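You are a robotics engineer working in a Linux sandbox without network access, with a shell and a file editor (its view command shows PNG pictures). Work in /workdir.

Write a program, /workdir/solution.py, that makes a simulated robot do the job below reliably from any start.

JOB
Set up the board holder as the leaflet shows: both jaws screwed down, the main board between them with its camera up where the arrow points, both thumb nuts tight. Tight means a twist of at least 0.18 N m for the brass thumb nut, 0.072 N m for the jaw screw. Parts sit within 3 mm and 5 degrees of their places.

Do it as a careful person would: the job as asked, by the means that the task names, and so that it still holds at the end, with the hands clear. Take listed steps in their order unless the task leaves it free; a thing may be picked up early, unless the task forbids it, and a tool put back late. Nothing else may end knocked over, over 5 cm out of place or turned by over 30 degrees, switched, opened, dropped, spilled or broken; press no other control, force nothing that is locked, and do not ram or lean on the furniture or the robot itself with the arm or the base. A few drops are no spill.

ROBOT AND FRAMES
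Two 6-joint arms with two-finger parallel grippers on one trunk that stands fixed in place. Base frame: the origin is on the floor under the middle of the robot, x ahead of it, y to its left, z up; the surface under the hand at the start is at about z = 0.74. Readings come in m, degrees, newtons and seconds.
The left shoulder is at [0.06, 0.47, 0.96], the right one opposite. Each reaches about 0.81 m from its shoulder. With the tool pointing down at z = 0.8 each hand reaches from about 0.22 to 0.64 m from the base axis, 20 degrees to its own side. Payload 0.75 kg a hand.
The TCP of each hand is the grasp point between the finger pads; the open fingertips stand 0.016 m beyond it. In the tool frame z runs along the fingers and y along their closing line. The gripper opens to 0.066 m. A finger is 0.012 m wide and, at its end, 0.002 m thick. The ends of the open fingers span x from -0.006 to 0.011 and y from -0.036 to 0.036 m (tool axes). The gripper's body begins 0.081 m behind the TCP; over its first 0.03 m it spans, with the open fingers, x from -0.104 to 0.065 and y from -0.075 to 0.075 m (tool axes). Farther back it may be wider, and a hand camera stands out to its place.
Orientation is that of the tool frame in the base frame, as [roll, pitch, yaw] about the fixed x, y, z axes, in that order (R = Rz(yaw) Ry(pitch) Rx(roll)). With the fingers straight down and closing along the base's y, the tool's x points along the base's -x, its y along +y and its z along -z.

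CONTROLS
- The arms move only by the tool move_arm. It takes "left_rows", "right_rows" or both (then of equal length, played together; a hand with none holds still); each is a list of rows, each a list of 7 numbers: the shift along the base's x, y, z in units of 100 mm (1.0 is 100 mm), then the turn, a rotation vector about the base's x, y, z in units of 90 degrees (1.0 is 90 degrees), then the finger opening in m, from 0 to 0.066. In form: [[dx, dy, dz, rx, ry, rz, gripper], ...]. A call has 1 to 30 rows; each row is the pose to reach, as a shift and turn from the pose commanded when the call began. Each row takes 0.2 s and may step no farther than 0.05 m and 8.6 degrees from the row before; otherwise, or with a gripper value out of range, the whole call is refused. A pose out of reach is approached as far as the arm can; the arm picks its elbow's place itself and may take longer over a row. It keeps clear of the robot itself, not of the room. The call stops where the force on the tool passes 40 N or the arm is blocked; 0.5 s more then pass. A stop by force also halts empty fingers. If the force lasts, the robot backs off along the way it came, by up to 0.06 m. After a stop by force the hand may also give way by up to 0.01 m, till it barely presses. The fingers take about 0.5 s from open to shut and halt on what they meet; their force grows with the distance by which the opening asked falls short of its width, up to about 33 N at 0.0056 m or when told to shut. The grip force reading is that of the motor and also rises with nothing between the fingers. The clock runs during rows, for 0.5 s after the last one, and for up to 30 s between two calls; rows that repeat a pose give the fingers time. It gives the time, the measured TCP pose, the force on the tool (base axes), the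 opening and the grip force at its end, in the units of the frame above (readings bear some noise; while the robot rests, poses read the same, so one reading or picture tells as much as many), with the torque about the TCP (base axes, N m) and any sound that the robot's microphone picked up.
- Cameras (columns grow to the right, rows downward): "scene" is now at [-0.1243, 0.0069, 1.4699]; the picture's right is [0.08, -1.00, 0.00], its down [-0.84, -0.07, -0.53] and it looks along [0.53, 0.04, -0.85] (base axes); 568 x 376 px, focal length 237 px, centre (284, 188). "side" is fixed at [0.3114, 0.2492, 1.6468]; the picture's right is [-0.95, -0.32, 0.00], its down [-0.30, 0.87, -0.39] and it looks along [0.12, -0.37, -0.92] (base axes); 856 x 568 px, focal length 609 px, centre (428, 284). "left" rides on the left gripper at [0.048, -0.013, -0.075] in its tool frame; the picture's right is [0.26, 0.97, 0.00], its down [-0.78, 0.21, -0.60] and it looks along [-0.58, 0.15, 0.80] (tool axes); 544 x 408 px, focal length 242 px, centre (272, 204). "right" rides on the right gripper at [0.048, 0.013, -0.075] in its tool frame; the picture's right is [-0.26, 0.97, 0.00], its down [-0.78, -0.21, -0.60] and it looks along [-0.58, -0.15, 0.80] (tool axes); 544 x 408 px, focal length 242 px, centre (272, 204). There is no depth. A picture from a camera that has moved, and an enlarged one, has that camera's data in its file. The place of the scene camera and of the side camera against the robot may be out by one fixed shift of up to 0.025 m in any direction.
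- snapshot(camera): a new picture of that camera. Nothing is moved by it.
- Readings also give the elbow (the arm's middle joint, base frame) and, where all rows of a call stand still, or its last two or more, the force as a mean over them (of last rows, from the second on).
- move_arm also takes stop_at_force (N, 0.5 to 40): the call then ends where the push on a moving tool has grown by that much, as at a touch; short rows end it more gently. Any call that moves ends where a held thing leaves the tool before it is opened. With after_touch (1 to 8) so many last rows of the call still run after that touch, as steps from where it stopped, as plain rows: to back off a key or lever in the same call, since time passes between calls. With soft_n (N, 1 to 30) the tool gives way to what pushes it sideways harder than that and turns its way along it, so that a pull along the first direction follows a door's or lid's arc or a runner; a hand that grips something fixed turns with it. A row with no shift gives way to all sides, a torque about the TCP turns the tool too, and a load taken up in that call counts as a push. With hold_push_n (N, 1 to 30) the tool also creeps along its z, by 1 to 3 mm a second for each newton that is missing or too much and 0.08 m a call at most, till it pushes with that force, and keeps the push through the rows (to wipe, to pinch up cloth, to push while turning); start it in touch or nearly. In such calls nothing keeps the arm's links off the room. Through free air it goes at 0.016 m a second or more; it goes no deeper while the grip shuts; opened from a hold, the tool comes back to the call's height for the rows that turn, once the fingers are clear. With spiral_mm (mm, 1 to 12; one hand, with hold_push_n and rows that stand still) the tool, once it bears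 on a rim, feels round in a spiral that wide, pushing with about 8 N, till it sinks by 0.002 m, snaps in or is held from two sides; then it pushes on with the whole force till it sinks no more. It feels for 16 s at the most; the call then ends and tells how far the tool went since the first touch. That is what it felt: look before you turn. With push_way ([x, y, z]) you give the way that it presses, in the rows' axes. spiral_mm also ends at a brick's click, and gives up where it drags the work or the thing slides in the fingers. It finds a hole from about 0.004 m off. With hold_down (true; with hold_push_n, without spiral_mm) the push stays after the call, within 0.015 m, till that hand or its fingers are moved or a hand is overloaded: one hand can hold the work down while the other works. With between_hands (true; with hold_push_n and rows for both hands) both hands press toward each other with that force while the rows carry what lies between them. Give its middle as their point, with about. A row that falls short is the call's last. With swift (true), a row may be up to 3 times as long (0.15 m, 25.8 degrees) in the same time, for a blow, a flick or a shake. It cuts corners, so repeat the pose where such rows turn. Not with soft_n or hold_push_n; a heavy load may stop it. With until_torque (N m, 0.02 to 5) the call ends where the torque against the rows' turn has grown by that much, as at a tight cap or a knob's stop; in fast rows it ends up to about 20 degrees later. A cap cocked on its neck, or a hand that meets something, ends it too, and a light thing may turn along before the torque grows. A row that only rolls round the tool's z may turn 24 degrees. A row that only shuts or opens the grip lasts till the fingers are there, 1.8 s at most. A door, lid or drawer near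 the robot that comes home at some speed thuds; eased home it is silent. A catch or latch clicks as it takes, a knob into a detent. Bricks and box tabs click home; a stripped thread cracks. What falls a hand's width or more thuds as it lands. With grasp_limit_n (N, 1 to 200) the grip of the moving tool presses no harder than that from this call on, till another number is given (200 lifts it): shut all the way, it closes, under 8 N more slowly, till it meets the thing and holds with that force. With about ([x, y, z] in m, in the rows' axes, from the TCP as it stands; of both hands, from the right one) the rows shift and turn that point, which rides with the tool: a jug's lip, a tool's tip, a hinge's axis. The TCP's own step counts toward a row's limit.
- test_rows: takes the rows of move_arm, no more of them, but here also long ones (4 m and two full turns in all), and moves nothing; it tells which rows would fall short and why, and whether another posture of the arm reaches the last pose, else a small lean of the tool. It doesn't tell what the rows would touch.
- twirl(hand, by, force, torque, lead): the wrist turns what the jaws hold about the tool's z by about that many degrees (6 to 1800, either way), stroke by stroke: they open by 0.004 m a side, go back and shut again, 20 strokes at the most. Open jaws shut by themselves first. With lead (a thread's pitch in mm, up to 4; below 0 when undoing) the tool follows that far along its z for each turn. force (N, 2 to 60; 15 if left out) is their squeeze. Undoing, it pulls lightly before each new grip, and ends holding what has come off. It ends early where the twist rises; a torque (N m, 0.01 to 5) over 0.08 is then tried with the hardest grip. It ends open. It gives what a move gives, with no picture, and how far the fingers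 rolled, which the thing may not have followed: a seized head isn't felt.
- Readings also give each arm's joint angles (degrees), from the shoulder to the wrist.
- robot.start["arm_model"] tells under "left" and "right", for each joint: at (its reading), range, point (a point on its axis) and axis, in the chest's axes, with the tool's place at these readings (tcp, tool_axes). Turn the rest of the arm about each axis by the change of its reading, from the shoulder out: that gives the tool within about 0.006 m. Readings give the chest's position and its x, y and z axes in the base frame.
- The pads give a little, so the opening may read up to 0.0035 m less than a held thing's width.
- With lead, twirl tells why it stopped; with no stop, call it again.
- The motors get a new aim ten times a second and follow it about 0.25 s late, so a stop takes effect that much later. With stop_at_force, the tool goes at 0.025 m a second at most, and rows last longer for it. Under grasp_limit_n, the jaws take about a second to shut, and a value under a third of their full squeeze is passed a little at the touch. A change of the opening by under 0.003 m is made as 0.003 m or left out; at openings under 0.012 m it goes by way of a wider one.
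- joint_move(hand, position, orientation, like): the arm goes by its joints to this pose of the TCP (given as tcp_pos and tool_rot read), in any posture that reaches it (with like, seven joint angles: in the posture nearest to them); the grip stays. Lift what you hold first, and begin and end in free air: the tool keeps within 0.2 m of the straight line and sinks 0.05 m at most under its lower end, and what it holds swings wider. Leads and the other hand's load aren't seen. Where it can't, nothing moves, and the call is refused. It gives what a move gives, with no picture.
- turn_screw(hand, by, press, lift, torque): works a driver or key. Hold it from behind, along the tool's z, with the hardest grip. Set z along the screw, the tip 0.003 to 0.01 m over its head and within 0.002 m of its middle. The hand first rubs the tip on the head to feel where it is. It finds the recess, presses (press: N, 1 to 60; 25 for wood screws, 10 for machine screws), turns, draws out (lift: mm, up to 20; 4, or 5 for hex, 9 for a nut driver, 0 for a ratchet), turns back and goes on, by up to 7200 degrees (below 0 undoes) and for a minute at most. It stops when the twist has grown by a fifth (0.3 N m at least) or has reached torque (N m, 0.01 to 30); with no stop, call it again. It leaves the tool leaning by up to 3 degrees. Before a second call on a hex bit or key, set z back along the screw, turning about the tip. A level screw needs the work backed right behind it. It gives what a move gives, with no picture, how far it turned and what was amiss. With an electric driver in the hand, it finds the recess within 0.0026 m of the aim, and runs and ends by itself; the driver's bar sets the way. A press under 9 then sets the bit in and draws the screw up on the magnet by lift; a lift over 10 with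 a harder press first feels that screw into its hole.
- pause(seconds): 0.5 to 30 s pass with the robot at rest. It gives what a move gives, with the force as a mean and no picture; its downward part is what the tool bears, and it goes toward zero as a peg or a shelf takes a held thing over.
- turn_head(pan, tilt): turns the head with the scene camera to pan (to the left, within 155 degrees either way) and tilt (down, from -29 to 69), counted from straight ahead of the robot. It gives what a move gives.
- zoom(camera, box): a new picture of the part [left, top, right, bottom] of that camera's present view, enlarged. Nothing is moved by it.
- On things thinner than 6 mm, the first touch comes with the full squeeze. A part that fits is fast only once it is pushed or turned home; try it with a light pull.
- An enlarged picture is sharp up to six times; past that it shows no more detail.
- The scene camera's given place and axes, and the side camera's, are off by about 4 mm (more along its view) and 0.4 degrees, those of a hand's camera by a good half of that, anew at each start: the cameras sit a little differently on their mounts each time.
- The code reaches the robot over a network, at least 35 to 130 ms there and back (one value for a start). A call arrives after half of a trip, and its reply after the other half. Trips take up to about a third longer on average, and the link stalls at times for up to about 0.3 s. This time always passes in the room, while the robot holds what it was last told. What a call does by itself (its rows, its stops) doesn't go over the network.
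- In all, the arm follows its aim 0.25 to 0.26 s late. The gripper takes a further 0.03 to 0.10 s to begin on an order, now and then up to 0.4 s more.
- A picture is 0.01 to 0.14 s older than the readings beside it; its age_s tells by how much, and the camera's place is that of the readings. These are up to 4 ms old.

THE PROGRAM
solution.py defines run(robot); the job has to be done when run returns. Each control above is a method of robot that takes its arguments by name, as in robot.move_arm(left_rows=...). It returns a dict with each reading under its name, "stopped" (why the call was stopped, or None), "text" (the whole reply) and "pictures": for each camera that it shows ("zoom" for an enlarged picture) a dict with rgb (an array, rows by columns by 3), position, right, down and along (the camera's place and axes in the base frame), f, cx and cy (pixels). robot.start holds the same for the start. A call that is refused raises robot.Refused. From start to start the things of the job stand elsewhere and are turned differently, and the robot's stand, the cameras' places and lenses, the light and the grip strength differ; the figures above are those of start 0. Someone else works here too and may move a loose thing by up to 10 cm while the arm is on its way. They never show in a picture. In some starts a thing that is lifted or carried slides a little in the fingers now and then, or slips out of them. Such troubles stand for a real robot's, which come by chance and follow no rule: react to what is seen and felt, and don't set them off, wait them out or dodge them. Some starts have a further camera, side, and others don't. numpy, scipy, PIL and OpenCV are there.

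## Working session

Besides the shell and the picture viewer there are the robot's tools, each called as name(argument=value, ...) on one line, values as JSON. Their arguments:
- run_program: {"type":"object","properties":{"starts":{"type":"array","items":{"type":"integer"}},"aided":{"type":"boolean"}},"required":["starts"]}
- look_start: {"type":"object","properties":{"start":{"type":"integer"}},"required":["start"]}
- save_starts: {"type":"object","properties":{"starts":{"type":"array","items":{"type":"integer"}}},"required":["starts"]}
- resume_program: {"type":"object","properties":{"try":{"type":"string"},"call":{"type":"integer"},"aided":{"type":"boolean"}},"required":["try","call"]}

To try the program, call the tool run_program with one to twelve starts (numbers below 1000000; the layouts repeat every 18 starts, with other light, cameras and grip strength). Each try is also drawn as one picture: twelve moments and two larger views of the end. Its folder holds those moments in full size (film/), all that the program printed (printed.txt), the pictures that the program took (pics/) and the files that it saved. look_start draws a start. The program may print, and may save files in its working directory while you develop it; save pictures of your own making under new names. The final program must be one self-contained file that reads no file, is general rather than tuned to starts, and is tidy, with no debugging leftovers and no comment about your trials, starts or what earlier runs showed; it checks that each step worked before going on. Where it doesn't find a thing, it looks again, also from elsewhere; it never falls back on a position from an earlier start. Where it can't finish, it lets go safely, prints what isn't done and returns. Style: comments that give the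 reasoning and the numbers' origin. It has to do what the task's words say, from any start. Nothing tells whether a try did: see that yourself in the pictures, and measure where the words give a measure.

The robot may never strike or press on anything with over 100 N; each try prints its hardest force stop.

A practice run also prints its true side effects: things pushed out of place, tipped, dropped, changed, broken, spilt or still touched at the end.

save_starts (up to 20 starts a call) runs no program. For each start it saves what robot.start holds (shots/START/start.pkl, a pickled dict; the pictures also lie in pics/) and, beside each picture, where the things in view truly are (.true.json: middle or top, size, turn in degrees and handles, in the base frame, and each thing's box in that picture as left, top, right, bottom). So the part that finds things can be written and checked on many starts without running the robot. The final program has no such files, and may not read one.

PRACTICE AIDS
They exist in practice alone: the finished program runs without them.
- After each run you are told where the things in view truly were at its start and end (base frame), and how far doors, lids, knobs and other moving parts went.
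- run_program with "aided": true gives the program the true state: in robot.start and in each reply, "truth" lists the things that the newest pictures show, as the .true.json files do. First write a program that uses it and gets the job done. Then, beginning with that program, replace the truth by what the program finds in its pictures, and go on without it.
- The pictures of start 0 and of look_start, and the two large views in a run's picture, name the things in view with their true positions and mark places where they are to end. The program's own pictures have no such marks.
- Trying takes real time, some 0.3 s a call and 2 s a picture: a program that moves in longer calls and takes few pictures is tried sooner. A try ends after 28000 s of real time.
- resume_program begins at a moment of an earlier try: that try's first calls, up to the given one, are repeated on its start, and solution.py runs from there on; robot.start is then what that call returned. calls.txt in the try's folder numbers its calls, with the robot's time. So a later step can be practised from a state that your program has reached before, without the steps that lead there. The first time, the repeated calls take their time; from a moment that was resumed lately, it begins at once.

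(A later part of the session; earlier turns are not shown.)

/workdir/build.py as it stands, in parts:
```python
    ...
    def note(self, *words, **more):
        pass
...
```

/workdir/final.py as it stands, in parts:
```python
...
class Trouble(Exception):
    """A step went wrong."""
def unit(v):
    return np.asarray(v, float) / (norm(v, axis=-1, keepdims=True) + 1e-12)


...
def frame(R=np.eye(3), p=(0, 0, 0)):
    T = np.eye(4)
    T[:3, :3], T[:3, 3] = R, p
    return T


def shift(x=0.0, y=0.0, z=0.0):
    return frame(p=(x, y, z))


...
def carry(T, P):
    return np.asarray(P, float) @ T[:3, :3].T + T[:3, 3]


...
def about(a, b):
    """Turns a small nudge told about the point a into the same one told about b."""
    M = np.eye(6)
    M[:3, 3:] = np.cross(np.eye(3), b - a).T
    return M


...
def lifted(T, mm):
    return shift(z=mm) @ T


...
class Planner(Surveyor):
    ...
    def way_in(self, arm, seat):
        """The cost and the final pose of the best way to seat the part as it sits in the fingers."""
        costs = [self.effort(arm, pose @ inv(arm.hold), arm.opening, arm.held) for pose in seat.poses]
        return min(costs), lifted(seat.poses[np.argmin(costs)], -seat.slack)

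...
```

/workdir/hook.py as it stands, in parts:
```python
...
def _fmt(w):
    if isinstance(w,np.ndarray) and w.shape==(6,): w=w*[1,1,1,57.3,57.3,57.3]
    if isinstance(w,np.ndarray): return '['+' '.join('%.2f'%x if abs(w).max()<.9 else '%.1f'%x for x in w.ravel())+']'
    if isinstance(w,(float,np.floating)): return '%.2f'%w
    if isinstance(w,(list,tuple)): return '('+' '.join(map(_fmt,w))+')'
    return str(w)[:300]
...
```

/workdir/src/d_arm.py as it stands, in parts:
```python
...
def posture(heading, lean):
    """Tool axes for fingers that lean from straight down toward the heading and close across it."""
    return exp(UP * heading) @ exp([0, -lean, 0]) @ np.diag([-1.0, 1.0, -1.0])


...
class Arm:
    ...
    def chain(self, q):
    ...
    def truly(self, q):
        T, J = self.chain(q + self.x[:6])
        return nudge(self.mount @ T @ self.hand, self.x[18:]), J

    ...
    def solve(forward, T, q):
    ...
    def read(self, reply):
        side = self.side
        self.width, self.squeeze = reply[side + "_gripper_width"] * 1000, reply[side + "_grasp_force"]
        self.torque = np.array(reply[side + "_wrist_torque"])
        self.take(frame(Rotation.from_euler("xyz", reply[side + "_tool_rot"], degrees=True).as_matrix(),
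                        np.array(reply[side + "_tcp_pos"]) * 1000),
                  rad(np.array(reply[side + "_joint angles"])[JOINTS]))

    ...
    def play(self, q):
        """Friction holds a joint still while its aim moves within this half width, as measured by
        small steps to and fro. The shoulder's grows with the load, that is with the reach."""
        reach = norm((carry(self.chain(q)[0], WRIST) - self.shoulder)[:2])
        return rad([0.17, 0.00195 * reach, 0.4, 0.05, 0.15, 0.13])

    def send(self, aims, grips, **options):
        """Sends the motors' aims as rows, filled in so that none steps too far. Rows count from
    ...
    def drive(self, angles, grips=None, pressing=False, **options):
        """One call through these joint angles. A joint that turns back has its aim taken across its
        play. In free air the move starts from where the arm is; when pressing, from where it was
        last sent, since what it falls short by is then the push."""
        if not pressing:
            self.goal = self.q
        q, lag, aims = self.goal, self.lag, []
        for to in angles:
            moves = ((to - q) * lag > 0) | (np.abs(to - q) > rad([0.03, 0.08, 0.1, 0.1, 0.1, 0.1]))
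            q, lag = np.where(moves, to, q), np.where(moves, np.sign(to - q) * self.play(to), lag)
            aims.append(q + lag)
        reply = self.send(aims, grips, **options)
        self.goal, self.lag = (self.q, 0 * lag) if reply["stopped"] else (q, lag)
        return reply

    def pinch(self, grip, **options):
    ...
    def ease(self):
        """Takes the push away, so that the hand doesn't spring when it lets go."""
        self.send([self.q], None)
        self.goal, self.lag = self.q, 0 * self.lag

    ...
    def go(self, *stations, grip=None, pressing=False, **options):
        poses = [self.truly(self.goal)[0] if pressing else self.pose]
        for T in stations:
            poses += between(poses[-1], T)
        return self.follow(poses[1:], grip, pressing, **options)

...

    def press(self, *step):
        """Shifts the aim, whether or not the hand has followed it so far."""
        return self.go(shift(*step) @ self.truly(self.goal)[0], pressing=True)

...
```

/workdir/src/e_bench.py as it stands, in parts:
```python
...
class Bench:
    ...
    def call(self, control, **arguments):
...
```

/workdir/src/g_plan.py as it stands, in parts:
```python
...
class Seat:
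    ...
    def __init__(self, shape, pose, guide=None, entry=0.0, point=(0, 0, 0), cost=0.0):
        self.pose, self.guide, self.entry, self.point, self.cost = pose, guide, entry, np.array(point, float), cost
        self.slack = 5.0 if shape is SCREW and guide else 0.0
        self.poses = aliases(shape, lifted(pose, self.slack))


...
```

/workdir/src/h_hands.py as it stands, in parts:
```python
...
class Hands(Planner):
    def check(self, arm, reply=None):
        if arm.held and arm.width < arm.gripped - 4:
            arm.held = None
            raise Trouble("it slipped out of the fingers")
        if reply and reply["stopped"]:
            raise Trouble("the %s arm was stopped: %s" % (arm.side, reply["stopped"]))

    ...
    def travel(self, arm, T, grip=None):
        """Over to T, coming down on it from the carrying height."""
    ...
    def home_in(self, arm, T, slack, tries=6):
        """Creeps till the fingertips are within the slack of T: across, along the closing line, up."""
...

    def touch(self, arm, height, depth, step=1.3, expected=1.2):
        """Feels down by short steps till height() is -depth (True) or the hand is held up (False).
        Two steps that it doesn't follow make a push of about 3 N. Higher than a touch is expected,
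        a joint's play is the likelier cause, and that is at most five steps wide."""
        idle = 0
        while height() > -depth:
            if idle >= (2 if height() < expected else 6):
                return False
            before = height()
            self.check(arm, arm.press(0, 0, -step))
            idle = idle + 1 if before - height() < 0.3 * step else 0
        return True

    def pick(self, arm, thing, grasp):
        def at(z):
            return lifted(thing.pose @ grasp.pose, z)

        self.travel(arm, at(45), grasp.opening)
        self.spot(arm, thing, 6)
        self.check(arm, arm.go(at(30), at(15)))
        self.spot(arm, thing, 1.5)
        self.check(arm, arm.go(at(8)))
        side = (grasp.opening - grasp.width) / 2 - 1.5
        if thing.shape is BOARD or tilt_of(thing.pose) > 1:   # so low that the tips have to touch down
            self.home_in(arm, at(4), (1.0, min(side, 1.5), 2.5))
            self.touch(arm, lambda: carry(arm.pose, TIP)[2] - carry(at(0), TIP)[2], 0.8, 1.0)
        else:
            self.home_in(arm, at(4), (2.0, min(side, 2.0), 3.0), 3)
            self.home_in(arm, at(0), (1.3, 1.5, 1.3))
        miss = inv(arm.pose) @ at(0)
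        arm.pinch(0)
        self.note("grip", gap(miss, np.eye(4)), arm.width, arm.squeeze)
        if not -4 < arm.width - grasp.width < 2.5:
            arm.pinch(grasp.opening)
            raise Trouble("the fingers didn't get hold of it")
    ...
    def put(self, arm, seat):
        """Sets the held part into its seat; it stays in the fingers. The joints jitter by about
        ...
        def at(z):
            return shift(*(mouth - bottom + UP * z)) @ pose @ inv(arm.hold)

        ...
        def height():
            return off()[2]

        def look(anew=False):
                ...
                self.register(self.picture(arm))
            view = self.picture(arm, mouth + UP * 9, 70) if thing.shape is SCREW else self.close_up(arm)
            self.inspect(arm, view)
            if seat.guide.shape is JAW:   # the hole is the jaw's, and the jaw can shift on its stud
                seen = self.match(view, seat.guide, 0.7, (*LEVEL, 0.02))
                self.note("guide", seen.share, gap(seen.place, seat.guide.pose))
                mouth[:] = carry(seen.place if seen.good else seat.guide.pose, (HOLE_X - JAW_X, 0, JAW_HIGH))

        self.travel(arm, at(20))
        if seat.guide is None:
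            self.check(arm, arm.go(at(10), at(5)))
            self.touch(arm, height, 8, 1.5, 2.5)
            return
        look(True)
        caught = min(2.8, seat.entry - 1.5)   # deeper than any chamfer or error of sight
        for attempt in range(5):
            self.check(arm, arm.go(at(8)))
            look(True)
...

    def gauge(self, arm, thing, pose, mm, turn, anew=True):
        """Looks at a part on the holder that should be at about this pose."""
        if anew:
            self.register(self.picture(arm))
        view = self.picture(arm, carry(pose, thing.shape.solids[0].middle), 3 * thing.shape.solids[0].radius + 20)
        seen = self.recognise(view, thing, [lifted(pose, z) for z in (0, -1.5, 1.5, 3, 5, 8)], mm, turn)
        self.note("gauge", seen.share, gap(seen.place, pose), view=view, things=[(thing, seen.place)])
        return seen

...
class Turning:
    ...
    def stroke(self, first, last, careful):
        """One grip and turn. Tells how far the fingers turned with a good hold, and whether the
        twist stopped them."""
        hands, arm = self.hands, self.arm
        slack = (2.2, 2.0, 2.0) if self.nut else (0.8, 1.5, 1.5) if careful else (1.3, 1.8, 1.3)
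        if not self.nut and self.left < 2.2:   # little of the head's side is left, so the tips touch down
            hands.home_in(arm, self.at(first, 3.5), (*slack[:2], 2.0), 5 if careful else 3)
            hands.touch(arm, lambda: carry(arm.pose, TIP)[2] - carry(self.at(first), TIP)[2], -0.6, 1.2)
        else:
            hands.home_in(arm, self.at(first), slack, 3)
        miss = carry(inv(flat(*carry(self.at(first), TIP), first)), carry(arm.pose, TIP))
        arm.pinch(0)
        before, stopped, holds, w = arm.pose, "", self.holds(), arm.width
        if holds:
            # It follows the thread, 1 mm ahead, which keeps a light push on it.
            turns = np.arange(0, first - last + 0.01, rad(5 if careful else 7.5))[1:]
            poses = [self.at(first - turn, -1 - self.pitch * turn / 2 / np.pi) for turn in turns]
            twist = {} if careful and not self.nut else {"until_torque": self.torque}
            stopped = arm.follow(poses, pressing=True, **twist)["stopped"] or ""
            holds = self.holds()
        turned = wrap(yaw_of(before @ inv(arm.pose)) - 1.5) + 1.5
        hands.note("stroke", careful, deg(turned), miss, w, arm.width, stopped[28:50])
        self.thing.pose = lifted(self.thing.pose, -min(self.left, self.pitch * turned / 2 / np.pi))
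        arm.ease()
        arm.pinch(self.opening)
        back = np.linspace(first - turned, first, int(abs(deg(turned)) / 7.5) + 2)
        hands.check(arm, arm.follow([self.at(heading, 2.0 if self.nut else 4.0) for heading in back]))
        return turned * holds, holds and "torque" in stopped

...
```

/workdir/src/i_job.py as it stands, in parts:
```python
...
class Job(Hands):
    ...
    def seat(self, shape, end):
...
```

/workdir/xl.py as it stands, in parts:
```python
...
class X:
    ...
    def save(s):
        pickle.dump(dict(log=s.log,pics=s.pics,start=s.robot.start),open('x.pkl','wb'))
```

```bash
cd /workdir && cat > probe.py <<'E'
def probe(job,*a):
    arm=job.arms[1]
    out=open('probe.txt','w')
    r=job.call('joint_move',hand='right',position=[.55,-.47,.92],orientation=[180,0,180])
    def series(name,row,n,ax):
        p0=arm.told.copy();v=[]
        for k in range(n):
            job.call('move_arm',right_rows=[[*(np.array(row)/np.repeat([100,90],3)),.066]])
            v.append(G6(arm.told,p0))
        v=np.array(v)
        for x in ax: out.write('%s [%d] %s\n'%(name,x,' '.join('%.1f'%u for u in v[:,x])))
        out.flush()
    series('y5',(0,5,0,0,0,0),2,(1,))
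    series('y.2',(0,.2,0,0,0,0),36,(1,0,2))
    series('y.7',(0,.7,0,0,0,0),20,(1,0,2))
    series('rz',(0,0,0,0,0,.1),24,(5,1,0,2))
    series('z-',(0,0,-8,0,0,0),3,(2,))
    series('z.2',(0,0,-.2,0,0,0),30,(2,0,1))
E
echo /workdir/runs/047_start26/ck16_mount.pkl > resume.txt
```

```text
(no output)
```

resume_program(try="047_start26", call=16)

```text
start 26: the program ran to its end; ended at 114 s after 116 calls; force stops 0; side effects: none; picture: runs/051_start26/film.png
truly, at the start (base frame, m): blue holder jaw middle [0.426, 0.185, 0.748], turned -176.0 degrees; blue holder jaw middle [0.476, -0.284, 0.748], turned -30.0 degrees; green main board middle [0.317, -0.036, 0.742], turned -59.0 degrees; jaw screw middle [0.37, 0.155, 0.755], turned -90.0 degrees; jaw screw middle [0.37, 0.119, 0.755], turned -90.0 degrees; brass thumb nut middle [0.328, -0.216, 0.746], turned -89.0 degrees; brass thumb nut middle [0.42, -0.377, 0.746], turned -143.0 degrees; stubby screwdriver middle [0.308, 0.086, 0.756], turned -65.0 degrees; leaflet middle [0.721, -0.05, 0.873], turned -76.0 degrees
truly, at the end (base frame, m): blue holder jaw middle [0.426, 0.185, 0.748], turned -176.0 degrees; blue holder jaw middle [0.476, -0.284, 0.748], turned -30.0 degrees; green main board middle [0.317, -0.036, 0.742], turned -59.0 degrees; jaw screw middle [0.37, 0.155, 0.755], turned -90.0 degrees; jaw screw middle [0.37, 0.119, 0.755], turned -90.0 degrees; brass thumb nut middle [0.328, -0.216, 0.746], turned -89.0 degrees; brass thumb nut middle [0.42, -0.377, 0.746], turned -143.0 degrees; stubby screwdriver middle [0.308, 0.086, 0.756], turned -65.0 degrees; leaflet middle [0.721, -0.05, 0.873], turned -76.0 degrees
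```

```bash
cd /workdir && cat runs/051_start26/probe.txt
```

```text
y5 [1] 3.0 8.3
y.2 [1] 0.3 0.5 1.1 1.1 1.2 1.2 1.2 1.2 1.3 1.3 1.8 1.9 2.8 2.8 3.6 3.6 3.6 3.7 3.7 3.7 4.3 4.3 4.3 4.4 4.4 5.3 5.4 5.4 6.1 6.1 6.1 7.2 7.2 7.2 7.3 7.3
y.2 [0] 0.1 0.1 0.1 0.2 0.2 0.2 0.4 0.4 0.4 0.4 0.0 0.0 0.2 0.3 0.3 0.3 0.3 0.4 0.4 0.4 0.5 0.6 0.7 0.8 0.9 0.6 0.6 0.6 0.9 0.9 0.9 0.8 0.9 0.9 0.9 0.9
y.2 [2] 0.0 0.0 0.1 0.1 0.1 0.0 -0.2 -0.3 -0.4 -0.5 -0.7 -0.8 -0.8 -0.9 -1.0 -1.1 -1.1 -1.2 -1.2 -1.3 -1.1 -1.0 -0.9 -0.9 -0.9 -1.1 -1.1 -1.2 -1.2 -1.3 -1.3 -1.5 -1.5 -1.6 -1.7 -1.7
y.7 [1] 0.0 0.9 1.8 2.3 3.0 4.6 5.1 6.4 6.4 7.2 7.4 7.9 8.8 9.4 9.9 10.9 12.1 13.2 13.9 15.0
y.7 [0] -0.1 -0.2 -0.2 -0.4 -0.2 -0.3 -0.3 -0.1 -0.1 -0.1 -0.1 -0.3 0.1 -0.3 -0.2 -0.4 -0.2 -0.3 0.1 0.0
y.7 [2] -0.1 -0.1 -0.4 -0.4 -0.5 -0.6 0.0 0.0 0.0 0.2 0.2 0.0 0.1 0.1 0.2 0.1 0.2 0.0 0.4 0.9
rz [5] 0.0 0.0 0.0 0.2 0.2 0.2 0.2 0.6 0.6 0.6 0.9 0.9 0.9 1.1 1.1 1.1 1.3 1.3 1.4 1.4 1.6 1.7 1.9 2.2
rz [1] 0.1 -0.2 -0.2 -0.2 -0.2 -0.2 -0.1 -0.1 -0.1 -0.1 -0.1 -0.1 -0.1 0.0 0.0 0.0 0.0 0.0 0.1 0.1 0.1 0.1 0.1 0.1
rz [0] 0.2 0.2 0.2 0.3 0.3 0.3 0.3 0.3 0.3 0.4 0.4 0.6 0.5 0.4 0.4 0.3 0.3 -0.1 -0.1 0.0 0.0 0.0 0.1 0.1
rz [2] 0.5 0.5 0.4 0.4 0.4 0.3 0.2 0.2 0.1 0.0 0.0 0.0 -0.1 -0.2 -0.3 -0.4 -0.5 -0.8 -0.8 -0.8 -0.8 -0.9 -0.8 -0.8
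z- [2] -2.8 -10.4 -18.3
z.2 [2] -1.4 -2.7 -3.0 -3.2 -3.4 -3.6 -4.6 -4.7 -4.8 -4.9 -5.1 -5.0 -5.1 -6.1 -6.3 -6.4 -6.6 -6.8 -7.0 -7.1 -7.2 -7.7 -8.4 -8.5 -8.7 -8.8 -8.9 -9.1 -9.3 -9.4
z.2 [0] 0.1 -0.7 -0.7 -0.8 -0.8 -0.8 -1.1 -1.1 -1.1 -1.0 -1.1 -1.0 -1.0 -1.0 -1.1 -1.0 -1.1 -1.3 -1.4 -1.4 -1.4 -1.6 -1.8 -1.9 -2.0 -2.1 -2.1 -1.9 -1.6 -1.7
z.2 [1] 0.0 0.1 0.2 0.1 -0.1 -0.1 0.3 0.3 0.3 0.3 0.3 0.0 0.0 -0.1 -0.1 -0.1 -0.1 0.1 0.1 0.1 0.1 -0.1 0.0 0.0 0.0 0.0 0.0 0.0 0.0 0.0
```

```bash
cd /workdir && cat > probe.py <<'E'
def probe(job,arm,seat):
    cost,pose=job.way_in(arm,seat)
    T=lifted(pose,seat.entry+30)@inv(arm.hold)
    job.travel(arm,lifted(T,8))
    out=open('probe.txt','w');pt=carry(arm.hold,seat.point);rng=np.random.default_rng(0)
    F,J=arm.truly(arm.q);J=(about(F[:3,3],carry(F,pt))@J)[:3]
    u=J[:,1]/J[2,1];rd=unit(np.r_[(carry(F,pt)-arm.shoulder)[:2],0]);B=np.array([rd[:2],[-rd[1],rd[0]]])
    E=J[:2]-np.outer(u[:2],J[2])
    out.write('u %s\nE %s\n'%(u,B@E*rad(1)))
    for name,js,gain in (('fore',[3,4],.8),('waist',[0,4],.8)):
      for trial in range(5):
        M=carry(T,pt)+np.r_[rng.uniform(-1.5,1.5,2),0]
        def st():
            o=carry(arm.pose,pt)-M;return o[:2]-u[:2]*o[2],o[2]
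        def move(dz,way):
            s=np.zeros(6);s[1]=dz/J[2,1];s[js]=np.linalg.solve(E[:,js],way)
            arm.drive([arm.goal+s],pressing=True)
        tr=[]
        for k in range(12):
            e,h=st()
            if h>3: break
            move(2.0,np.zeros(2));e,h=st();tr.append('^%.1f,%.1f,%.1f'%(*B@e,h))
        for k in range(25):
            e,h=st()
            if h<-1.5: break
            ok=norm(e)<.5+.25*max(0,h-1.5) or h<0
            move(-1.3*ok,-gain*e*(norm(e)>.45)*(h>0));e,h=st();tr.append('%s%.1f,%.1f,%.1f'%('v' if ok else '=',*B@e,h))
        out.write(name+' '+' '.join(tr)+'\n');out.flush()
E
echo /workdir/runs/047_start26/ck177_put.pkl > resume.txt
```

```text
(no output)
```

resume_program(try="047_start26", call=177)

```text
start 26: the program ran to its end; ended at 261 s after 72 calls; force stops 0; side effects: bh screw1 is still touched; picture: runs/052_start26/film.png
truly, at the start (base frame, m): blue holder jaw middle [0.426, 0.185, 0.748], turned -176.0 degrees; blue holder jaw middle [0.476, -0.284, 0.748], turned -30.0 degrees; green main board middle [0.317, -0.036, 0.742], turned -59.0 degrees; jaw screw middle [0.37, 0.155, 0.755], turned -90.0 degrees; jaw screw middle [0.37, 0.119, 0.755], turned -90.0 degrees; brass thumb nut middle [0.328, -0.216, 0.746], turned -89.0 degrees; brass thumb nut middle [0.42, -0.377, 0.746], turned -143.0 degrees; stubby screwdriver middle [0.308, 0.086, 0.756], turned -65.0 degrees; leaflet middle [0.721, -0.05, 0.873], turned -76.0 degrees
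truly, at the end (base frame, m): blue holder jaw middle [0.435, -0.008, 0.762], turned 90.0 degrees; blue holder jaw middle [0.435, -0.147, 0.762], turned -90.0 degrees; green main board middle [0.317, -0.036, 0.742], turned -59.0 degrees; jaw screw middle [0.37, 0.155, 0.755], turned -90.0 degrees; jaw screw middle [0.434, -0.163, 0.805], turned 103.0 degrees; brass thumb nut middle [0.328, -0.216, 0.746], turned -89.0 degrees; brass thumb nut middle [0.42, -0.377, 0.746], turned -143.0 degrees; stubby screwdriver middle [0.308, 0.086, 0.756], turned -65.0 degrees; leaflet middle [0.721, -0.05, 0.873], turned -76.0 degrees
```

```bash
cd /workdir && cat runs/052_start26/probe.txt
```

```text
u [0.22 0.22 1.  ]
E [[ 0.13  0.   -3.99 -0.33 -4.18  0.11]
 [ 8.42  0.   -0.35  3.89 -0.31 -0.13]]
fore =-2.1,0.9,9.1 v-1.1,-0.0,7.7 v0.4,-0.3,7.1 v0.6,-0.4,4.8 v-1.1,-1.0,3.5 =0.0,-0.7,2.5 v0.1,-0.6,2.4 v0.2,-0.6,2.2 v-0.2,0.2,-0.6 v-0.5,0.4,-1.5 v-0.2,0.6,-1.9
fore ^2.6,1.0,1.3 ^3.2,1.5,3.3 =0.8,0.8,5.9 v-0.6,0.4,1.3 =-0.0,0.0,-0.5 v-0.0,-0.1,-0.7 v-0.7,-0.6,-2.9
fore ^-3.2,-1.5,1.9 ^-2.5,-1.6,5.6 =-0.4,0.0,5.8 v-1.6,-0.1,0.5 =-1.9,-0.1,-1.8
fore ^-0.1,-0.6,2.3 ^1.1,-0.8,4.3 =-0.2,-0.3,7.7 v-0.6,-0.3,4.2 v-0.4,-0.4,2.1 v-0.1,-0.3,-0.4 v0.7,-0.2,-2.2
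fore ^0.0,-0.6,1.8 ^0.2,-0.5,4.0 v0.6,-0.2,1.8 =-0.7,0.4,-0.3 v-2.1,0.4,-1.8
waist ^-1.6,2.9,5.0 =-0.8,0.9,5.2 v1.1,0.8,1.7 =-0.3,0.7,-0.7 v-1.9,0.5,-2.5
waist ^-2.6,0.2,5.0 =-0.0,0.6,6.9 v1.3,-1.2,1.7 =0.1,-0.8,-1.0 v-0.3,-0.7,-0.9 v-1.0,0.5,-3.3
waist ^0.9,0.6,2.1 ^1.4,0.7,4.6 =1.5,-0.6,4.6 =0.4,-0.2,5.1 v-1.5,1.4,0.8 =-0.5,-0.2,-0.5 v-0.5,-0.2,-0.6 v0.2,-0.4,-2.1
waist ^-0.7,-3.4,-0.4 ^0.5,-3.3,5.1 =-1.6,0.8,6.5 =-0.5,-0.1,7.4 v0.6,-0.3,1.8 =0.3,2.0,1.7 =-0.1,-0.2,1.3 v-0.6,-1.3,0.7 =0.5,-0.4,-1.8
waist ^3.4,-0.2,4.6 =0.6,0.4,5.8 v-2.1,-1.8,2.9 =-0.3,0.0,0.5 v1.0,0.4,-0.9 v1.0,1.9,-2.2
```

```bash
cd /workdir && cat > probe.py <<'E'
def probe(job,*a):
    arm=job.arms[1]
    out=open('probe.txt','w')
    r=job.call('joint_move',hand='right',position=[.55,-.47,.92],orientation=[180,0,180])
    st={'a':arm.solve(arm.chain,frame(posture(0,0),(550,-470,920)),arm.q)}
    def jm(a,like):
        T=arm.chain(a)[0];L=np.zeros(7);L[JOINTS]=deg(a)
        return job.call('joint_move',hand='right',position=(T[:3,3]/1000).tolist(),orientation=Rotation.from_matrix(T[:3,:3]).as_euler('xyz',degrees=True).tolist(),**({'like':L.tolist()} if like else {}))
    def series(name,j,step,n,ax,like):
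        p0=arm.told.copy();v=[];t0=LAST['clock']
        for k in range(n):
            st['a']=st['a']+np.eye(6)[j]*rad(step);r=jm(st['a'],like)
            v.append(G6(arm.told,p0))
        v=np.array(v)
        for x in ax: out.write('%s [%d] %s\n'%(name,x,' '.join('%.1f'%u for u in v[:,x])))
        out.write('dt %.2f %s\n'%((LAST['clock']-t0)/n,txt(r)));out.flush()
    series('w',0,.5,2,(1,),1)
    series('w.2',0,.0234,24,(1,0,2),1)
    series('w.2 nolike',0,.0234,16,(1,0,2),0)
    series('p',4,.05,20,(0,4,2,1),1)
    series('p-',4,-.05,16,(0,4,2,1),1)
E
echo /workdir/runs/047_start26/ck16_mount.pkl > resume.txt
```

```text
(no output)
```

resume_program(try="047_start26", call=16)

```text
start 26: the program ran to its end; ended at 83 s after 79 calls; force stops 0; side effects: none; picture: runs/053_start26/film.png
truly, at the start (base frame, m): blue holder jaw middle [0.426, 0.185, 0.748], turned -176.0 degrees; blue holder jaw middle [0.476, -0.284, 0.748], turned -30.0 degrees; green main board middle [0.317, -0.036, 0.742], turned -59.0 degrees; jaw screw middle [0.37, 0.155, 0.755], turned -90.0 degrees; jaw screw middle [0.37, 0.119, 0.755], turned -90.0 degrees; brass thumb nut middle [0.328, -0.216, 0.746], turned -89.0 degrees; brass thumb nut middle [0.42, -0.377, 0.746], turned -143.0 degrees; stubby screwdriver middle [0.308, 0.086, 0.756], turned -65.0 degrees; leaflet middle [0.721, -0.05, 0.873], turned -76.0 degrees
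truly, at the end (base frame, m): blue holder jaw middle [0.426, 0.185, 0.748], turned -176.0 degrees; blue holder jaw middle [0.476, -0.284, 0.748], turned -30.0 degrees; green main board middle [0.317, -0.036, 0.742], turned -59.0 degrees; jaw screw middle [0.37, 0.155, 0.755], turned -90.0 degrees; jaw screw middle [0.37, 0.119, 0.755], turned -90.0 degrees; brass thumb nut middle [0.328, -0.216, 0.746], turned -89.0 degrees; brass thumb nut middle [0.42, -0.377, 0.746], turned -143.0 degrees; stubby screwdriver middle [0.308, 0.086, 0.756], turned -65.0 degrees; leaflet middle [0.721, -0.05, 0.873], turned -76.0 degrees
```

```bash
cd /workdir && cat runs/053_start26/probe.txt; tail -3 runs/053_start26/log.txt
```

```text
w [1] 3.1 7.2
dt 0.80 []
w.2 [1] 0.1 0.4 0.5 0.5 0.6 1.3 1.5 1.5 1.5 2.3 2.3 2.3 2.4 2.9 2.9 3.0 3.0 3.0 3.8 3.9 3.9 3.9 4.0 4.9
w.2 [0] 0.1 0.1 -0.1 0.0 0.0 0.0 0.0 0.0 0.0 0.1 0.2 0.2 0.2 0.2 0.2 0.2 0.2 0.2 0.2 0.3 0.3 0.3 0.3 0.5
w.2 [2] 0.0 0.0 0.1 0.0 0.0 0.1 0.0 0.0 0.0 -0.1 -0.1 -0.1 -0.2 -0.3 -0.3 -0.4 -0.4 -0.5 -0.5 -0.5 -0.6 -0.6 -0.7 -0.8
dt 0.85 []
w.2 nolike [1] 0.0 0.0 0.0 1.1 1.1 1.1 1.2 1.2 1.7 2.1 2.1 2.1 2.2 2.2 3.4 3.5
w.2 nolike [0] 0.0 0.0 0.1 -0.1 -0.1 -0.1 0.0 0.0 -0.2 -0.2 -0.2 -0.1 -0.1 -0.1 0.3 0.3
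w.2 nolike [2] 0.0 -0.1 -0.1 0.1 0.1 0.1 0.1 0.2 0.0 0.0 0.0 0.0 0.0 0.0 0.1 0.1
dt 0.84 []
p [0] 0.0 0.0 -0.1 -0.1 -0.2 -0.3 -0.3 -1.7 -1.7 -1.8 -1.8 -1.8 -1.8 -1.9 -2.0 -2.0 -2.1 -2.4 -4.1 -4.1
p [4] 0.0 0.1 0.1 0.1 0.1 0.1 0.1 0.4 0.4 0.4 0.4 0.4 0.4 0.4 0.4 0.5 0.5 0.6 1.2 1.2
p [2] -0.1 -0.1 -0.2 -0.2 -0.3 -0.4 -0.5 -1.8 -1.7 -1.7 -1.7 -1.7 -1.7 -1.8 -1.8 -1.8 -1.8 -2.4 -0.5 -0.5
p [1] 0.0 0.0 0.0 0.0 0.1 0.1 0.1 -0.2 -0.2 -0.1 -0.1 -0.1 -0.1 0.0 0.0 0.0 0.0 0.1 0.3 0.3
dt 0.85 []
p- [0] 0.0 0.1 0.7 0.7 0.7 0.7 0.8 0.8 0.8 0.9 2.0 2.0 2.0 2.0 2.1 2.2
p- [4] 0.0 -0.1 -0.3 -0.3 -0.3 -0.3 -0.3 -0.3 -0.3 -0.4 -0.6 -0.6 -0.6 -0.6 -0.6 -0.6
p- [2] 0.0 0.1 -0.5 -0.6 -0.6 -0.6 -0.6 -0.6 -0.5 -0.4 -0.2 -0.3 -0.3 -0.4 -0.4 -0.3
p- [1] 0.1 0.1 -0.1 -0.1 -0.1 0.0 0.0 0.0 0.0 0.0 -0.1 -0.1 -0.1 -0.1 -0.1 -0.1
dt 0.86 []
end t=82/31
```

```bash
cd /workdir && cat > probe.py <<'E'
def probe(job,arm,seat):
    cost,pose=job.way_in(arm,seat)
    T=lifted(pose,seat.entry+50)@inv(arm.hold)
    job.travel(arm,T)
    out=open('probe.txt','w');out.write('play %s\n'%deg(arm.play(arm.q)))
    E=np.eye(6);aim=arm.goal+arm.lag
    for j,amp in ((1,3.0),(2,1.6),(4,1.2),(3,1.2),(0,.8)):
        for k in range(5):
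            sg=1-2*(k%2);q0=arm.q.copy();v=[]
            aim=aim+E[j]*rad(amp)*sg
            arm.send([aim],None);arm.goal,arm.lag=aim,0*aim
            v.append(deg(arm.q-q0))
            for _ in range(3): job.call('pause',seconds=.5);v.append(deg(arm.q-q0))
            if k: out.write('j%d %+.1f: %s | %s\n'%(j,amp*sg,' '.join('%.2f'%x[j] for x in v),_fmt(v[-1][:5])));out.flush()
E
echo /workdir/runs/047_start26/ck177_put.pkl > resume.txt
```

```text
(no output)
```

resume_program(try="047_start26", call=177)

```text
start 26: the program ran to its end; ended at 308 s after 103 calls; force stops 0; side effects: bh screw1 is still touched; picture: runs/054_start26/film.png
truly, at the start (base frame, m): blue holder jaw middle [0.426, 0.185, 0.748], turned -176.0 degrees; blue holder jaw middle [0.476, -0.284, 0.748], turned -30.0 degrees; green main board middle [0.317, -0.036, 0.742], turned -59.0 degrees; jaw screw middle [0.37, 0.155, 0.755], turned -90.0 degrees; jaw screw middle [0.37, 0.119, 0.755], turned -90.0 degrees; brass thumb nut middle [0.328, -0.216, 0.746], turned -89.0 degrees; brass thumb nut middle [0.42, -0.377, 0.746], turned -143.0 degrees; stubby screwdriver middle [0.308, 0.086, 0.756], turned -65.0 degrees; leaflet middle [0.721, -0.05, 0.873], turned -76.0 degrees
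truly, at the end (base frame, m): blue holder jaw middle [0.435, -0.008, 0.762], turned 90.0 degrees; blue holder jaw middle [0.435, -0.147, 0.762], turned -90.0 degrees; green main board middle [0.317, -0.036, 0.742], turned -59.0 degrees; jaw screw middle [0.37, 0.155, 0.755], turned -90.0 degrees; jaw screw middle [0.416, -0.171, 0.816], turned 103.0 degrees; brass thumb nut middle [0.328, -0.216, 0.746], turned -89.0 degrees; brass thumb nut middle [0.42, -0.377, 0.746], turned -143.0 degrees; stubby screwdriver middle [0.308, 0.086, 0.756], turned -65.0 degrees; leaflet middle [0.721, -0.05, 0.873], turned -76.0 degrees
```

```bash
cd /workdir && cat runs/054_start26/probe.txt; tail -1 runs/054_start26/log.txt
```

```text
play [0.17 1.09 0.4  0.05 0.15 0.13]
j1 -3.0: -0.59 -0.81 -0.78 -0.87 | [-0.06 -0.87 -0.37 0.01 0.21]
j1 +3.0: 0.66 0.60 0.63 0.62 | [0.06 0.62 0.45 -0.10 -0.09]
j1 -3.0: -1.04 -1.09 -1.18 -1.19 | [-0.0 -1.2 0.1 0.1 -0.0]
j1 +3.0: 0.89 0.85 0.92 0.96 | [0.0 1.0 0.5 0.0 -0.2]
j2 -1.6: -1.73 -1.97 -1.89 -1.96 | [-0.0 0.3 -2.0 -0.1 0.6]
j2 +1.6: 1.56 1.64 1.59 1.67 | [-0.0 -0.0 1.7 0.0 -0.3]
j2 -1.6: -1.68 -1.77 -1.77 -1.85 | [0.0 0.1 -1.8 0.0 0.4]
j2 +1.6: 1.82 2.18 2.25 2.29 | [-0.0 -0.0 2.3 -0.1 -0.6]
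j4 -1.2: -0.34 -0.40 -0.36 -0.34 | [-0.01 0.06 -0.72 0.05 -0.34]
j4 +1.2: 0.08 0.04 0.08 0.16 | [-0.00 -0.05 0.41 -0.10 0.16]
j4 -1.2: -0.44 -0.71 -0.72 -0.73 | [-0.00 0.07 -0.02 0.02 -0.73]
j4 +1.2: 0.80 0.89 0.89 0.91 | [0.0 -0.0 0.0 -0.0 0.9]
j3 -1.2: -0.78 -0.80 -0.84 -0.84 | [-0.06 -0.05 0.09 -0.84 -0.04]
j3 +1.2: 0.67 0.63 0.64 0.67 | [0.01 0.08 -0.22 0.67 0.17]
j3 -1.2: -0.72 -0.81 -0.81 -0.82 | [-0.00 0.06 -0.12 -0.82 0.07]
j3 +1.2: 1.05 1.05 1.04 1.08 | [-0.0 0.0 -0.0 1.1 0.0]
j0 -0.8: -0.75 -0.78 -0.78 -0.82 | [-0.82 0.08 -0.02 -0.06 0.03]
j0 +0.8: 0.66 0.69 0.70 0.70 | [0.70 -0.04 0.11 -0.09 -0.01]
j0 -0.8: -0.73 -0.74 -0.74 -0.75 | [-0.75 0.07 0.05 -0.02 -0.23]
j0 +0.8: 0.54 0.53 0.53 0.53 | [0.53 -0.05 -0.05 0.01 0.10]
end t=307/77
```

```bash
cd /workdir && cp -r src /tmp/src_ctx5 && python - <<'E'
import re
p='src/d_arm.py';s=open(p).read()
a=s.index('    def press(self');
s=s[:a]+'''    def levers(self, point):
        """How each joint moves a point of the tool; and how far it goes aside with each mm that the
        shoulder alone lifts it."""
        T, J = self.truly(self.q)
        J = (about(T[:3, 3], carry(T, point)) @ J)[:3]
        return J, J[:2, 1] / J[2, 1]

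    def step(self, point, up, aside=(0, 0)):
        """Shifts the aim of a point of the tool, whether or not it has followed so far: up by the
        shoulder alone, aside by the wrist alone. In a straight step the wrist would swing out
        wherever the shoulder sticks or something is in the way."""
        J, slant = self.levers(point)
        W = J[:2, 3:5] - np.outer(slant, J[2, 3:5])
        wrist = np.linalg.solve(W.T @ W + 900 * np.eye(2), W.T @ aside)
        return self.drive([self.goal + np.r_[0, up / J[2, 1], 0, wrist, 0]], pressing=True)
'''
s=s.replace('''        q, lag, aims = self.goal, self.lag, []
        for to in angles:
            moves = ((to - q) * lag > 0) | (np.abs(to - q) > rad([0.03, 0.08, 0.1, 0.1, 0.1, 0.1]))
            q, lag = np.where(moves, to, q), np.where(moves, np.sign(to - q) * self.play(to), lag)
            aims.append(q + lag)
''','''        q, lag, aims = self.goal, self.lag, []
        for to in angles:
            moves = ((to - q) * lag > 0) | (np.abs(to - q) > rad([0.03, 0.08, 0.1, 0.1, 0.1, 0.1]))
            lag = np.where(moves, np.sign(to - q) * self.play(to), lag)
            if not aims and abs(lag[1] - self.lag[1]) > rad(0.3):   # the shoulder would set off late
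                aims.append(q + np.r_[self.lag[0], lag[1], self.lag[2:]])
            q = np.where(moves, to, q)
            aims.append(q + lag)
''')
open(p,'w').write(s)

p='src/h_hands.py';s=open(p).read()
a=s.index('    def touch(self');b=s.index('    def pick(self')
s=s[:a]+'''    def lower(self, arm, point, goal, depth, slack, expected=1.0):
        """Feels down with a point of the tool, which is to meet the goal within the slack, till it
        is so deep under it (True) or is held up (False). Each step that it doesn't follow adds
        about 1.4 N. Higher than a touch is expected, the shoulder's play is the likelier cause."""
        def off():
            return carry(arm.pose, point) - goal

        idle = astray = 0
        while off()[2] > -depth:
            high = off()[2]
            miss = off()[:2] - arm.levers(point)[1] * max(high, 0)
            wait = norm(miss) > slack + 0.3 * max(0, high - 1.5) and high > -1.2
            if idle > (2 if high < expected else 6) or wait and astray > 3 and high < expected:
                return False
            wait &= astray <= 3
            aside = -0.6 * miss / max(1.0, norm(miss) / (1.5 if high < expected else 5)) * (norm(miss) > 0.7 * slack)
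            self.check(arm, arm.step(point, -1.3 * (not wait), aside))
            self.note("  step", wait, miss, high)
            astray = astray + 1 if wait else 0
            idle = 0 if high - off()[2] > 0.4 else idle + (not wait)
        return True

    def back_off(self, arm, point, height):
        """Takes the push away and lifts a point of the tool to this height."""
        arm.ease()
        for _ in range(6):
            lack = height - carry(arm.pose, point)[2]
            if lack > 1:
                self.check(arm, arm.step(point, min(lack, 5)))

'''+s[b:]
s=s.replace('''            self.home_in(arm, at(4), (1.0, min(side, 1.5), 2.5))
            self.touch(arm, lambda: carry(arm.pose, TIP)[2] - carry(at(0), TIP)[2], 0.8, 1.0)
''','''            self.lower(arm, TIP, carry(at(0), TIP), 0.8, 1.0)
''')
a=s.index('        self.travel(arm, at(20))\n        if seat.guide is None');b=s.index('    def gauge(self')
s=s[:a]+'''        def point():
            return carry(arm.hold, seat.point)

        self.travel(arm, at(20))
        if seat.guide is None:
            self.check(arm, arm.go(at(12), at(6)))
            self.lower(arm, point(), mouth, 8, 5, 2.5)
            return
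        look(True)
        self.check(arm, arm.go(at(14), at(9)))
        caught = min(2.8, seat.entry - 1.5)   # deeper than any chamfer or error of sight
        slack = 0.6 if thing.shape is SCREW else 0.9
        for attempt in range(12):
            look(attempt % 3 == 0)
            self.lower(arm, point(), mouth, caught, slack)
            self.note("stop", off())
            look()
            self.note("caught?", off())
            if height() < -1:
                self.lower(arm, point(), mouth, caught, slack)
            if height() < -caught:
                break
            self.back_off(arm, point(), mouth[2] + 6)
        else:
            raise Trouble("it doesn't go in")
        # Down the stud or the hole, centred anew wherever it sticks.
        for attempt in range(4):
            arm.ease()
            self.check(arm, arm.go(*(at(z) for z in np.arange(height() - 1, seat.slack + 4 - seat.entry, -5)),
                                   at(min(height() - 0.5, seat.slack + 3 - seat.entry))))
            self.lower(arm, point(), mouth, seat.entry - seat.slack + 2.5 * (not seat.slack), 1.5, 2 - seat.entry)
            self.note("down", off(), seat.entry)
            if height() < seat.slack + 2 - seat.entry:
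                break

'''+s[b:]
s=s.replace('''            hands.home_in(arm, self.at(first, 3.5), (*slack[:2], 2.0), 5 if careful else 3)
            hands.touch(arm, lambda: carry(arm.pose, TIP)[2] - carry(self.at(first), TIP)[2], -0.6, 1.2)
''','''            hands.lower(arm, TIP, carry(self.at(first), TIP), -0.6, slack[0])
''')
open(p,'w').write(s)
E
cat > probe.py <<'E'
def probe(job,arm,seat):
    rng=np.random.default_rng(1)
    for k in range(6):
        c0=_calls[0]
        job.put(arm,seat)
        job.note('CYCLE',_calls[0]-c0,HL(arm.pose))
        job.back_off(arm,TIP,carry(arm.pose,TIP)[2]+4)
        arm.go(*(lifted(arm.pose,z) for z in (3,7,12,20)))
        arm.go(shift(*rng.uniform(-10,10,2),20)@arm.pose)
E
cat > tools/steps.py <<'E'
import sys,re
for R in sys.argv[1:]:
    o=[]
    for l in open(R+'/log.txt'):
        w=re.sub(r'[\[\]]',' ',l).split()
        if not l.startswith('c'): o.append(l.strip()[:120]+'\n');continue
        f=lambda x:'%.1f'%float(x)
        if w[1]=='step':
            if float(w[5])<2.2 and float(w[5])>-2.9: o.append('%s%s,%s,%s '%('=' if w[2]=='True' else 'v',f(w[3]),f(w[4]),f(w[5])))
        elif w[1] in('caught?','down'): o.append('%s(%s,%s,%s)\n'%(w[1][0].upper(),*map(f,w[2:5])))
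        elif w[1]=='held' and (max(abs(float(x)) for x in w[7:10])>2 or float(w[2])<.7): o.append('<held %s %s> '%(w[2],' '.join(w[7:10])))
        elif w[1] in('CYCLE','!!','STOP'): o.append(' '.join(w)[:100]+'\n')
    print(re.sub(r'(?<![0-9])0\.','.',''.join(o)))
E
```

```text
(no output)
```

resume_program(try="047_start26", call=177)

```text
start 26: the program ran to its end; ended at 398 s after 205 calls; force stops 0; side effects: bh screw1 is still touched; picture: runs/055_start26/film.png
truly, at the start (base frame, m): blue holder jaw middle [0.426, 0.185, 0.748], turned -176.0 degrees; blue holder jaw middle [0.476, -0.284, 0.748], turned -30.0 degrees; green main board middle [0.317, -0.036, 0.742], turned -59.0 degrees; jaw screw middle [0.37, 0.155, 0.755], turned -90.0 degrees; jaw screw middle [0.37, 0.119, 0.755], turned -90.0 degrees; brass thumb nut middle [0.328, -0.216, 0.746], turned -89.0 degrees; brass thumb nut middle [0.42, -0.377, 0.746], turned -143.0 degrees; stubby screwdriver middle [0.308, 0.086, 0.756], turned -65.0 degrees; leaflet middle [0.721, -0.05, 0.873], turned -76.0 degrees
truly, at the end (base frame, m): blue holder jaw middle [0.435, -0.008, 0.762], turned 90.0 degrees; blue holder jaw middle [0.435, -0.147, 0.762], turned -90.0 degrees; green main board middle [0.317, -0.036, 0.742], turned -59.0 degrees; jaw screw middle [0.37, 0.155, 0.755], turned -90.0 degrees; jaw screw middle [0.443, -0.163, 0.816], turned 24.0 degrees; brass thumb nut middle [0.328, -0.216, 0.746], turned -89.0 degrees; brass thumb nut middle [0.42, -0.377, 0.746], turned -143.0 degrees; leaflet middle [0.721, -0.05, 0.873], turned -76.0 degrees; stubby screwdriver middle [0.308, 0.086, 0.756], turned -65.0 degrees
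```

```bash
cd /workdir && python tools/steps.py runs/055_start26
```

```text
v-.1,-.4,1.5 =-.4,-.7,1.1 v.1,-.2,1.0 v-.0,-.4,1.0 v-.1,-.3,.8 =.6,.3,.1 =.7,.3,-.1 =.7,.3,-.1 =.7,.3,-.1 v.4,.2,-.1 v.3,.1,-.1 v.3,.1,-.1 C(1.1,1.3,-.3)
v-.3,-.1,.7 v-.5,-.1,.1 =-.7,-.4,-.8 v-.6,-.2,-2.1 v-.5,-.1,-2.2 v-.5,-.1,-2.5 C(.7,.7,-3.9)
D(.6,1.0,-7.9)
c216 CYCLE 39 (h-105 l26)
<held .89 -6.9 2.9 .1> v-.0,-.6,2.1 v.0,-.6,2.0 v.1,-.5,1.9 =.9,.2,.1 =.9,-.1,.0 =.9,-.1,.0 =.9,-.1,.0 C(1.5,1.6,.7)
=.5,.4,.2 =.7,.3,.2 =-1.0,-1.4,-.1 =.1,-.7,.3 v.3,-.4,.2 v.5,-.1,.0 v.4,-.2,-1.0 v.5,.2,-1.2 C(1.4,1.4,-3.7)
v-.1,.1,-2.5 D(-1.5,-1.3,-9.5)
c269 CYCLE 48 (h-105 l20)
v-.1,.1,1.5 v-.1,-.0,.6 v-.0,.3,-.3 C(-1.1,-.9,-3.0)
D(-2.2,-.8,-8.8)
c292 CYCLE 19 (h179 l19)
v-.4,-.4,2.1 =-.3,-.6,1.1 =-.3,-.7,1.0 =-.1,-.7,-.9 =-.1,-.6,-.9 v-.0,-.5,-.9 v-.0,-.5,-1.1 C(.6,-.4,-3.2)
D(-.2,.3,-8.2)
c322 CYCLE 26 (h-105 l21)
<held .86 -5.6 2.4 .0> v-.1,-.5,.9 v-.2,-.5,-.5 C(-.6,.8,-3.3)
D(-1.7,-1.3,-9.5)
c349 CYCLE 21 (h-106 l16)
<held .93 .2 2.3 -.2> =-.2,-.7,-.3 =-.2,-.7,-.3 v-.1,-.6,-.3 v-.1,-.6,-.3 v-.4,-.8,-1.5 C(-.2,-1.1,-3.8)
D(-1.1,-1.0,-7.8)
c378 CYCLE 25 (h179 l14)
end t=397/181
```

```bash
cd /workdir && python - <<'E'
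p='src/h_hands.py';s=open(p).read()
a=s.index('        # Down the stud or the hole, centred');b=s.index('    def gauge(self')
s=s[:a]+'''        # Down the stud or the hole, centred anew wherever it sticks.
        for attempt in range(3):
            if height() > 10 - seat.entry + seat.slack or attempt:
                arm.ease()
                self.check(arm, arm.go(*(at(z) for z in np.arange(height() - 1, 6 - seat.entry, -5)),
                                       at(min(height() - 0.5, seat.slack + 4 - seat.entry))))
            self.lower(arm, point(), mouth, seat.entry - seat.slack + 2.5 * (not seat.slack), 1.0, 2 - seat.entry)
            self.note("down", off(), seat.entry)
            if height() < seat.slack + 2 - seat.entry:
                break

'''+s[b:]
open(p,'w').write(s)
p='src/g_plan.py';s=open(p).read()
s=s.replace("self.slack = 5.0 if","self.slack = 6.0 if")
open(p,'w').write(s)
E
echo /workdir/runs/047_start28/ck166_put.pkl > resume.txt
```

```text
(no output)
```

resume_program(try="047_start28", call=166)

```text
start 28: the program ran to its end; ended at 251 s after 102 calls; force stops 0; side effects: bh screw0 is still touched; picture: runs/056_start28/film.png
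truly, at the start (base frame, m): blue holder jaw middle [0.469, 0.178, 0.748], turned -173.0 degrees; blue holder jaw middle [0.293, -0.136, 0.748], turned 95.0 degrees; green main board middle [0.268, -0.024, 0.753], turned -103.0 degrees; jaw screw middle [0.37, 0.205, 0.755], turned -90.0 degrees; jaw screw middle [0.37, 0.169, 0.755], turned -90.0 degrees; brass thumb nut middle [0.437, -0.201, 0.746], turned 12.0 degrees; brass thumb nut middle [0.365, -0.284, 0.746], turned -54.0 degrees; stubby screwdriver middle [0.3, 0.132, 0.756], turned -91.0 degrees; leaflet middle [0.649, -0.019, 0.873], turned -82.0 degrees
truly, at the end (base frame, m): blue holder jaw middle [0.435, 0.042, 0.762], turned 90.0 degrees; blue holder jaw middle [0.435, -0.097, 0.762], turned -89.0 degrees; green main board middle [0.268, -0.024, 0.753], turned -103.0 degrees; jaw screw middle [0.43, -0.121, 0.811], turned 32.0 degrees; jaw screw middle [0.37, 0.169, 0.755], turned -90.0 degrees; brass thumb nut middle [0.437, -0.201, 0.746], turned 12.0 degrees; brass thumb nut middle [0.365, -0.284, 0.746], turned -54.0 degrees; leaflet middle [0.649, -0.019, 0.873], turned -82.0 degrees; stubby screwdriver middle [0.3, 0.132, 0.756], turned -91.0 degrees; yellow screwdriver middle [0.317, -0.735, 0.81], turned 137.0 degrees
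Traceback (most recent call last):
  File "<string>", line 50, in run
  File "<string>", line 5, in probe
  File "<string>", line 38, in g
  File "/workdir/src/h_hands.py", line 201, in put
    raise Trouble("it can't be set down as it sits in the fingers")
<run_path>.Trouble: it can't be set down as it sits in the fingers
```

```bash
cd /workdir && python tools/steps.py runs/056_start28
```

```text
=.4,-.7,2.2 =.7,-.2,1.6 v.5,-.0,.8 C(-1.8,1.3,-2.9)
D(-.4,.9,-10.4)
c187 CYCLE 21 (h-58 l30)
v-.4,.2,1.8 =-.7,.3,-.5 v.2,-.5,1.7 =.1,-.9,.0 =-.1,-.9,.0 =-.9,.6,-.6 v.2,-.2,-.2 =.6,-1.4,-.1 =.1,-.6,-.8 v.1,-.5,-.8 v.1,-.4,-.9 v.1,-.4,-.9 C(-1.6,.5,.2)
v-.5,-.2,-1.8 v-.4,-.2,-2.1 C(-.6,1.4,-2.5)
v-.6,1.4,-2.5 D(-.2,-.1,-8.5)
c228 CYCLE 37 (h-58 l29)
<held .73 -1.3 -2.2 -.4> =.0,1.1,.8 =.1,-.7,.6 =-.3,-.5,-.4 =-.4,-.5,-.4 =-.4,-.5,-.4 C(-1.8,.3,.4)
C(-2.0,1.8,-4.2)
D(.4,-.2,-9.2)
c263 CYCLE 29 (h-58 l29)
c268 !! put it can't be set down as it sits in the fingers
Traceback (most recent call last):
File "<string>", line 50, in run
File "<string>", line 5, in probe
File "<string>", line 38, in g
File "/workdir/src/h_hands.py", line 201, in put
raise Trouble("it can't be set down as it sits in the fingers")
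<run_path>.Trouble: it can't be set down as it sits in the fingers
end t=251/192
```

```bash
cd /workdir && grep -l "slipped out" runs/*/log.txt runs/*/printed.txt | sort | uniq | head -20; for d in runs/0[0-4]*; do n=$(grep -c "== put" $d/log.txt 2>/dev/null); [ -n "$n" ] && [ "$n" != 0 ] && echo -n "${d#runs/0}:$n "; done | sed 's/_start/s/g'; echo; grep -h "held" runs/04[0-7]*/log.txt | awk '{gsub(/[\[\]]/,""); if (($5^2+$6^2+$7^2)>9) print}' | cut -c1-80 | head -20
```

```text
runs/047_start30/log.txt
runs/047_start30/printed.txt
30s26:2 37s25:8 37s26:3 47s19:7 47s26:4 47s28:20 47s30:2 
c538 held 0.00 0 -3.1 -0.2 -9.5 -1.3 36.0 -0.4 #26
c129 held 0.96 223 0.2 -0.0 -3.5 -0.2 -2.0 0.3 #13
c276 held 0.92 66 0.4 -4.4 1.7 -12.6 -1.1 0.5 #33
c284 held 0.90 57 -2.1 -10.8 10.6 -41.7 10.5 2.7 #34
c325 held 0.66 54 -0.4 -3.6 -2.1 -17.2 1.7 0.6 #40
c211 held 0.75 52 2.7 -6.0 1.4 -18.0 -8.5 -0.1 #25
c114 STOP stopped in row 21 (right hand): the held thing left the tool; the comm
```

```bash
cd /workdir && grep -n -B6 -A3 "slipped" runs/047_start30/log.txt | cut -c1-140 | head -20; ls runs/047_start30/ runs/047_start30/pics | head -40 | tr '\n' ' '; grep -n "^11[0-5]" runs/047_start30/calls.txt | cut -c1-200
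```

```text
43-c97 spot 0.98 [-5.4 0.7 0.3 -0.0 -0.3 0.0] #8
44-c99 spot 0.97 [-0.08 -0.12 0.13 0.09 -0.08 -0.00] #9
45-c110 grip [0.8 1.7 1.4 -0.2 -0.1 0.1] 57.20 31.60
46-c112 held 0.97 189 [-0.16 0.23 0.13 0.06 -0.01 -0.18] #10
47-c112 == put right [492.2 -157.5 753.8] t=114/91
48-c114 STOP stopped in row 21 (right hand): the held thing left the tool; the commanded pose is now the measured one
49:c114 !! put it slipped out of the fingers
50-c127 survey nut(320,-236,746) nut(474,-365,746) ard(360,-49,747) ock(427,126,746) rew(427,108,752) rew(427,144,752)
51-c136 survey nut(318,-237,746) nut(472,-367,746) ard(358,-50,747) ock(426,125,745) rew(426,107,750) rew(426,143,751)
52-c145 survey nut(320,-234,747) nut(475,-364,746) ard(360,-47,747) ock(428,128,746) rew(428,110,751) rew(428,146,751)
runs/047_start30/: calls.txt ck112_put.pkl ck16_mount.pkl ck46_put.pkl ck78_mount.pkl d001.jpg d002.jpg d003.jpg d004.jpg d005.jpg d006.jpg d007.jpg d008.jpg d009.jpg d010.jpg film film.png log.txt pics printed.txt solution.py  runs/047_start30/pics: 000_left.json 000_left.png 000_right.json 000_right.png 000_scene.json 000_scene.png 000_side.json 000_side.png 005_scene.json 005_scene.png 006_zoom.json 006_zoom.png 007_zoom.json 007_zoom.png 009_scene.json 009_scene.png 110:110 112.6 s move_arm
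111:111 114.4 s move_arm
112:112 114.5 s zoom
113:113 115.5 s move_arm
114:114 120.8 s move_arm
115:115 121.6 s move_arm
```

```bash
cd /workdir && ls runs/047_start30/pics/1[12]*png | tr '\n' ' '; python - <<'E'
from PIL import Image
import glob
f=sorted(glob.glob('/workdir/runs/047_start30/pics/11*_zoom.png'))+sorted(glob.glob('/workdir/runs/047_start30/pics/12*_zoom.png'))
im=Image.open(f[1]);print(f[1],im.size);im.save('/tmp/a.png')
E
```

```text
runs/047_start30/pics/111_zoom.png runs/047_start30/pics/113_zoom.png runs/047_start30/pics/128_zoom.png /workdir/runs/047_start30/pics/113_zoom.png (544, 408)
```

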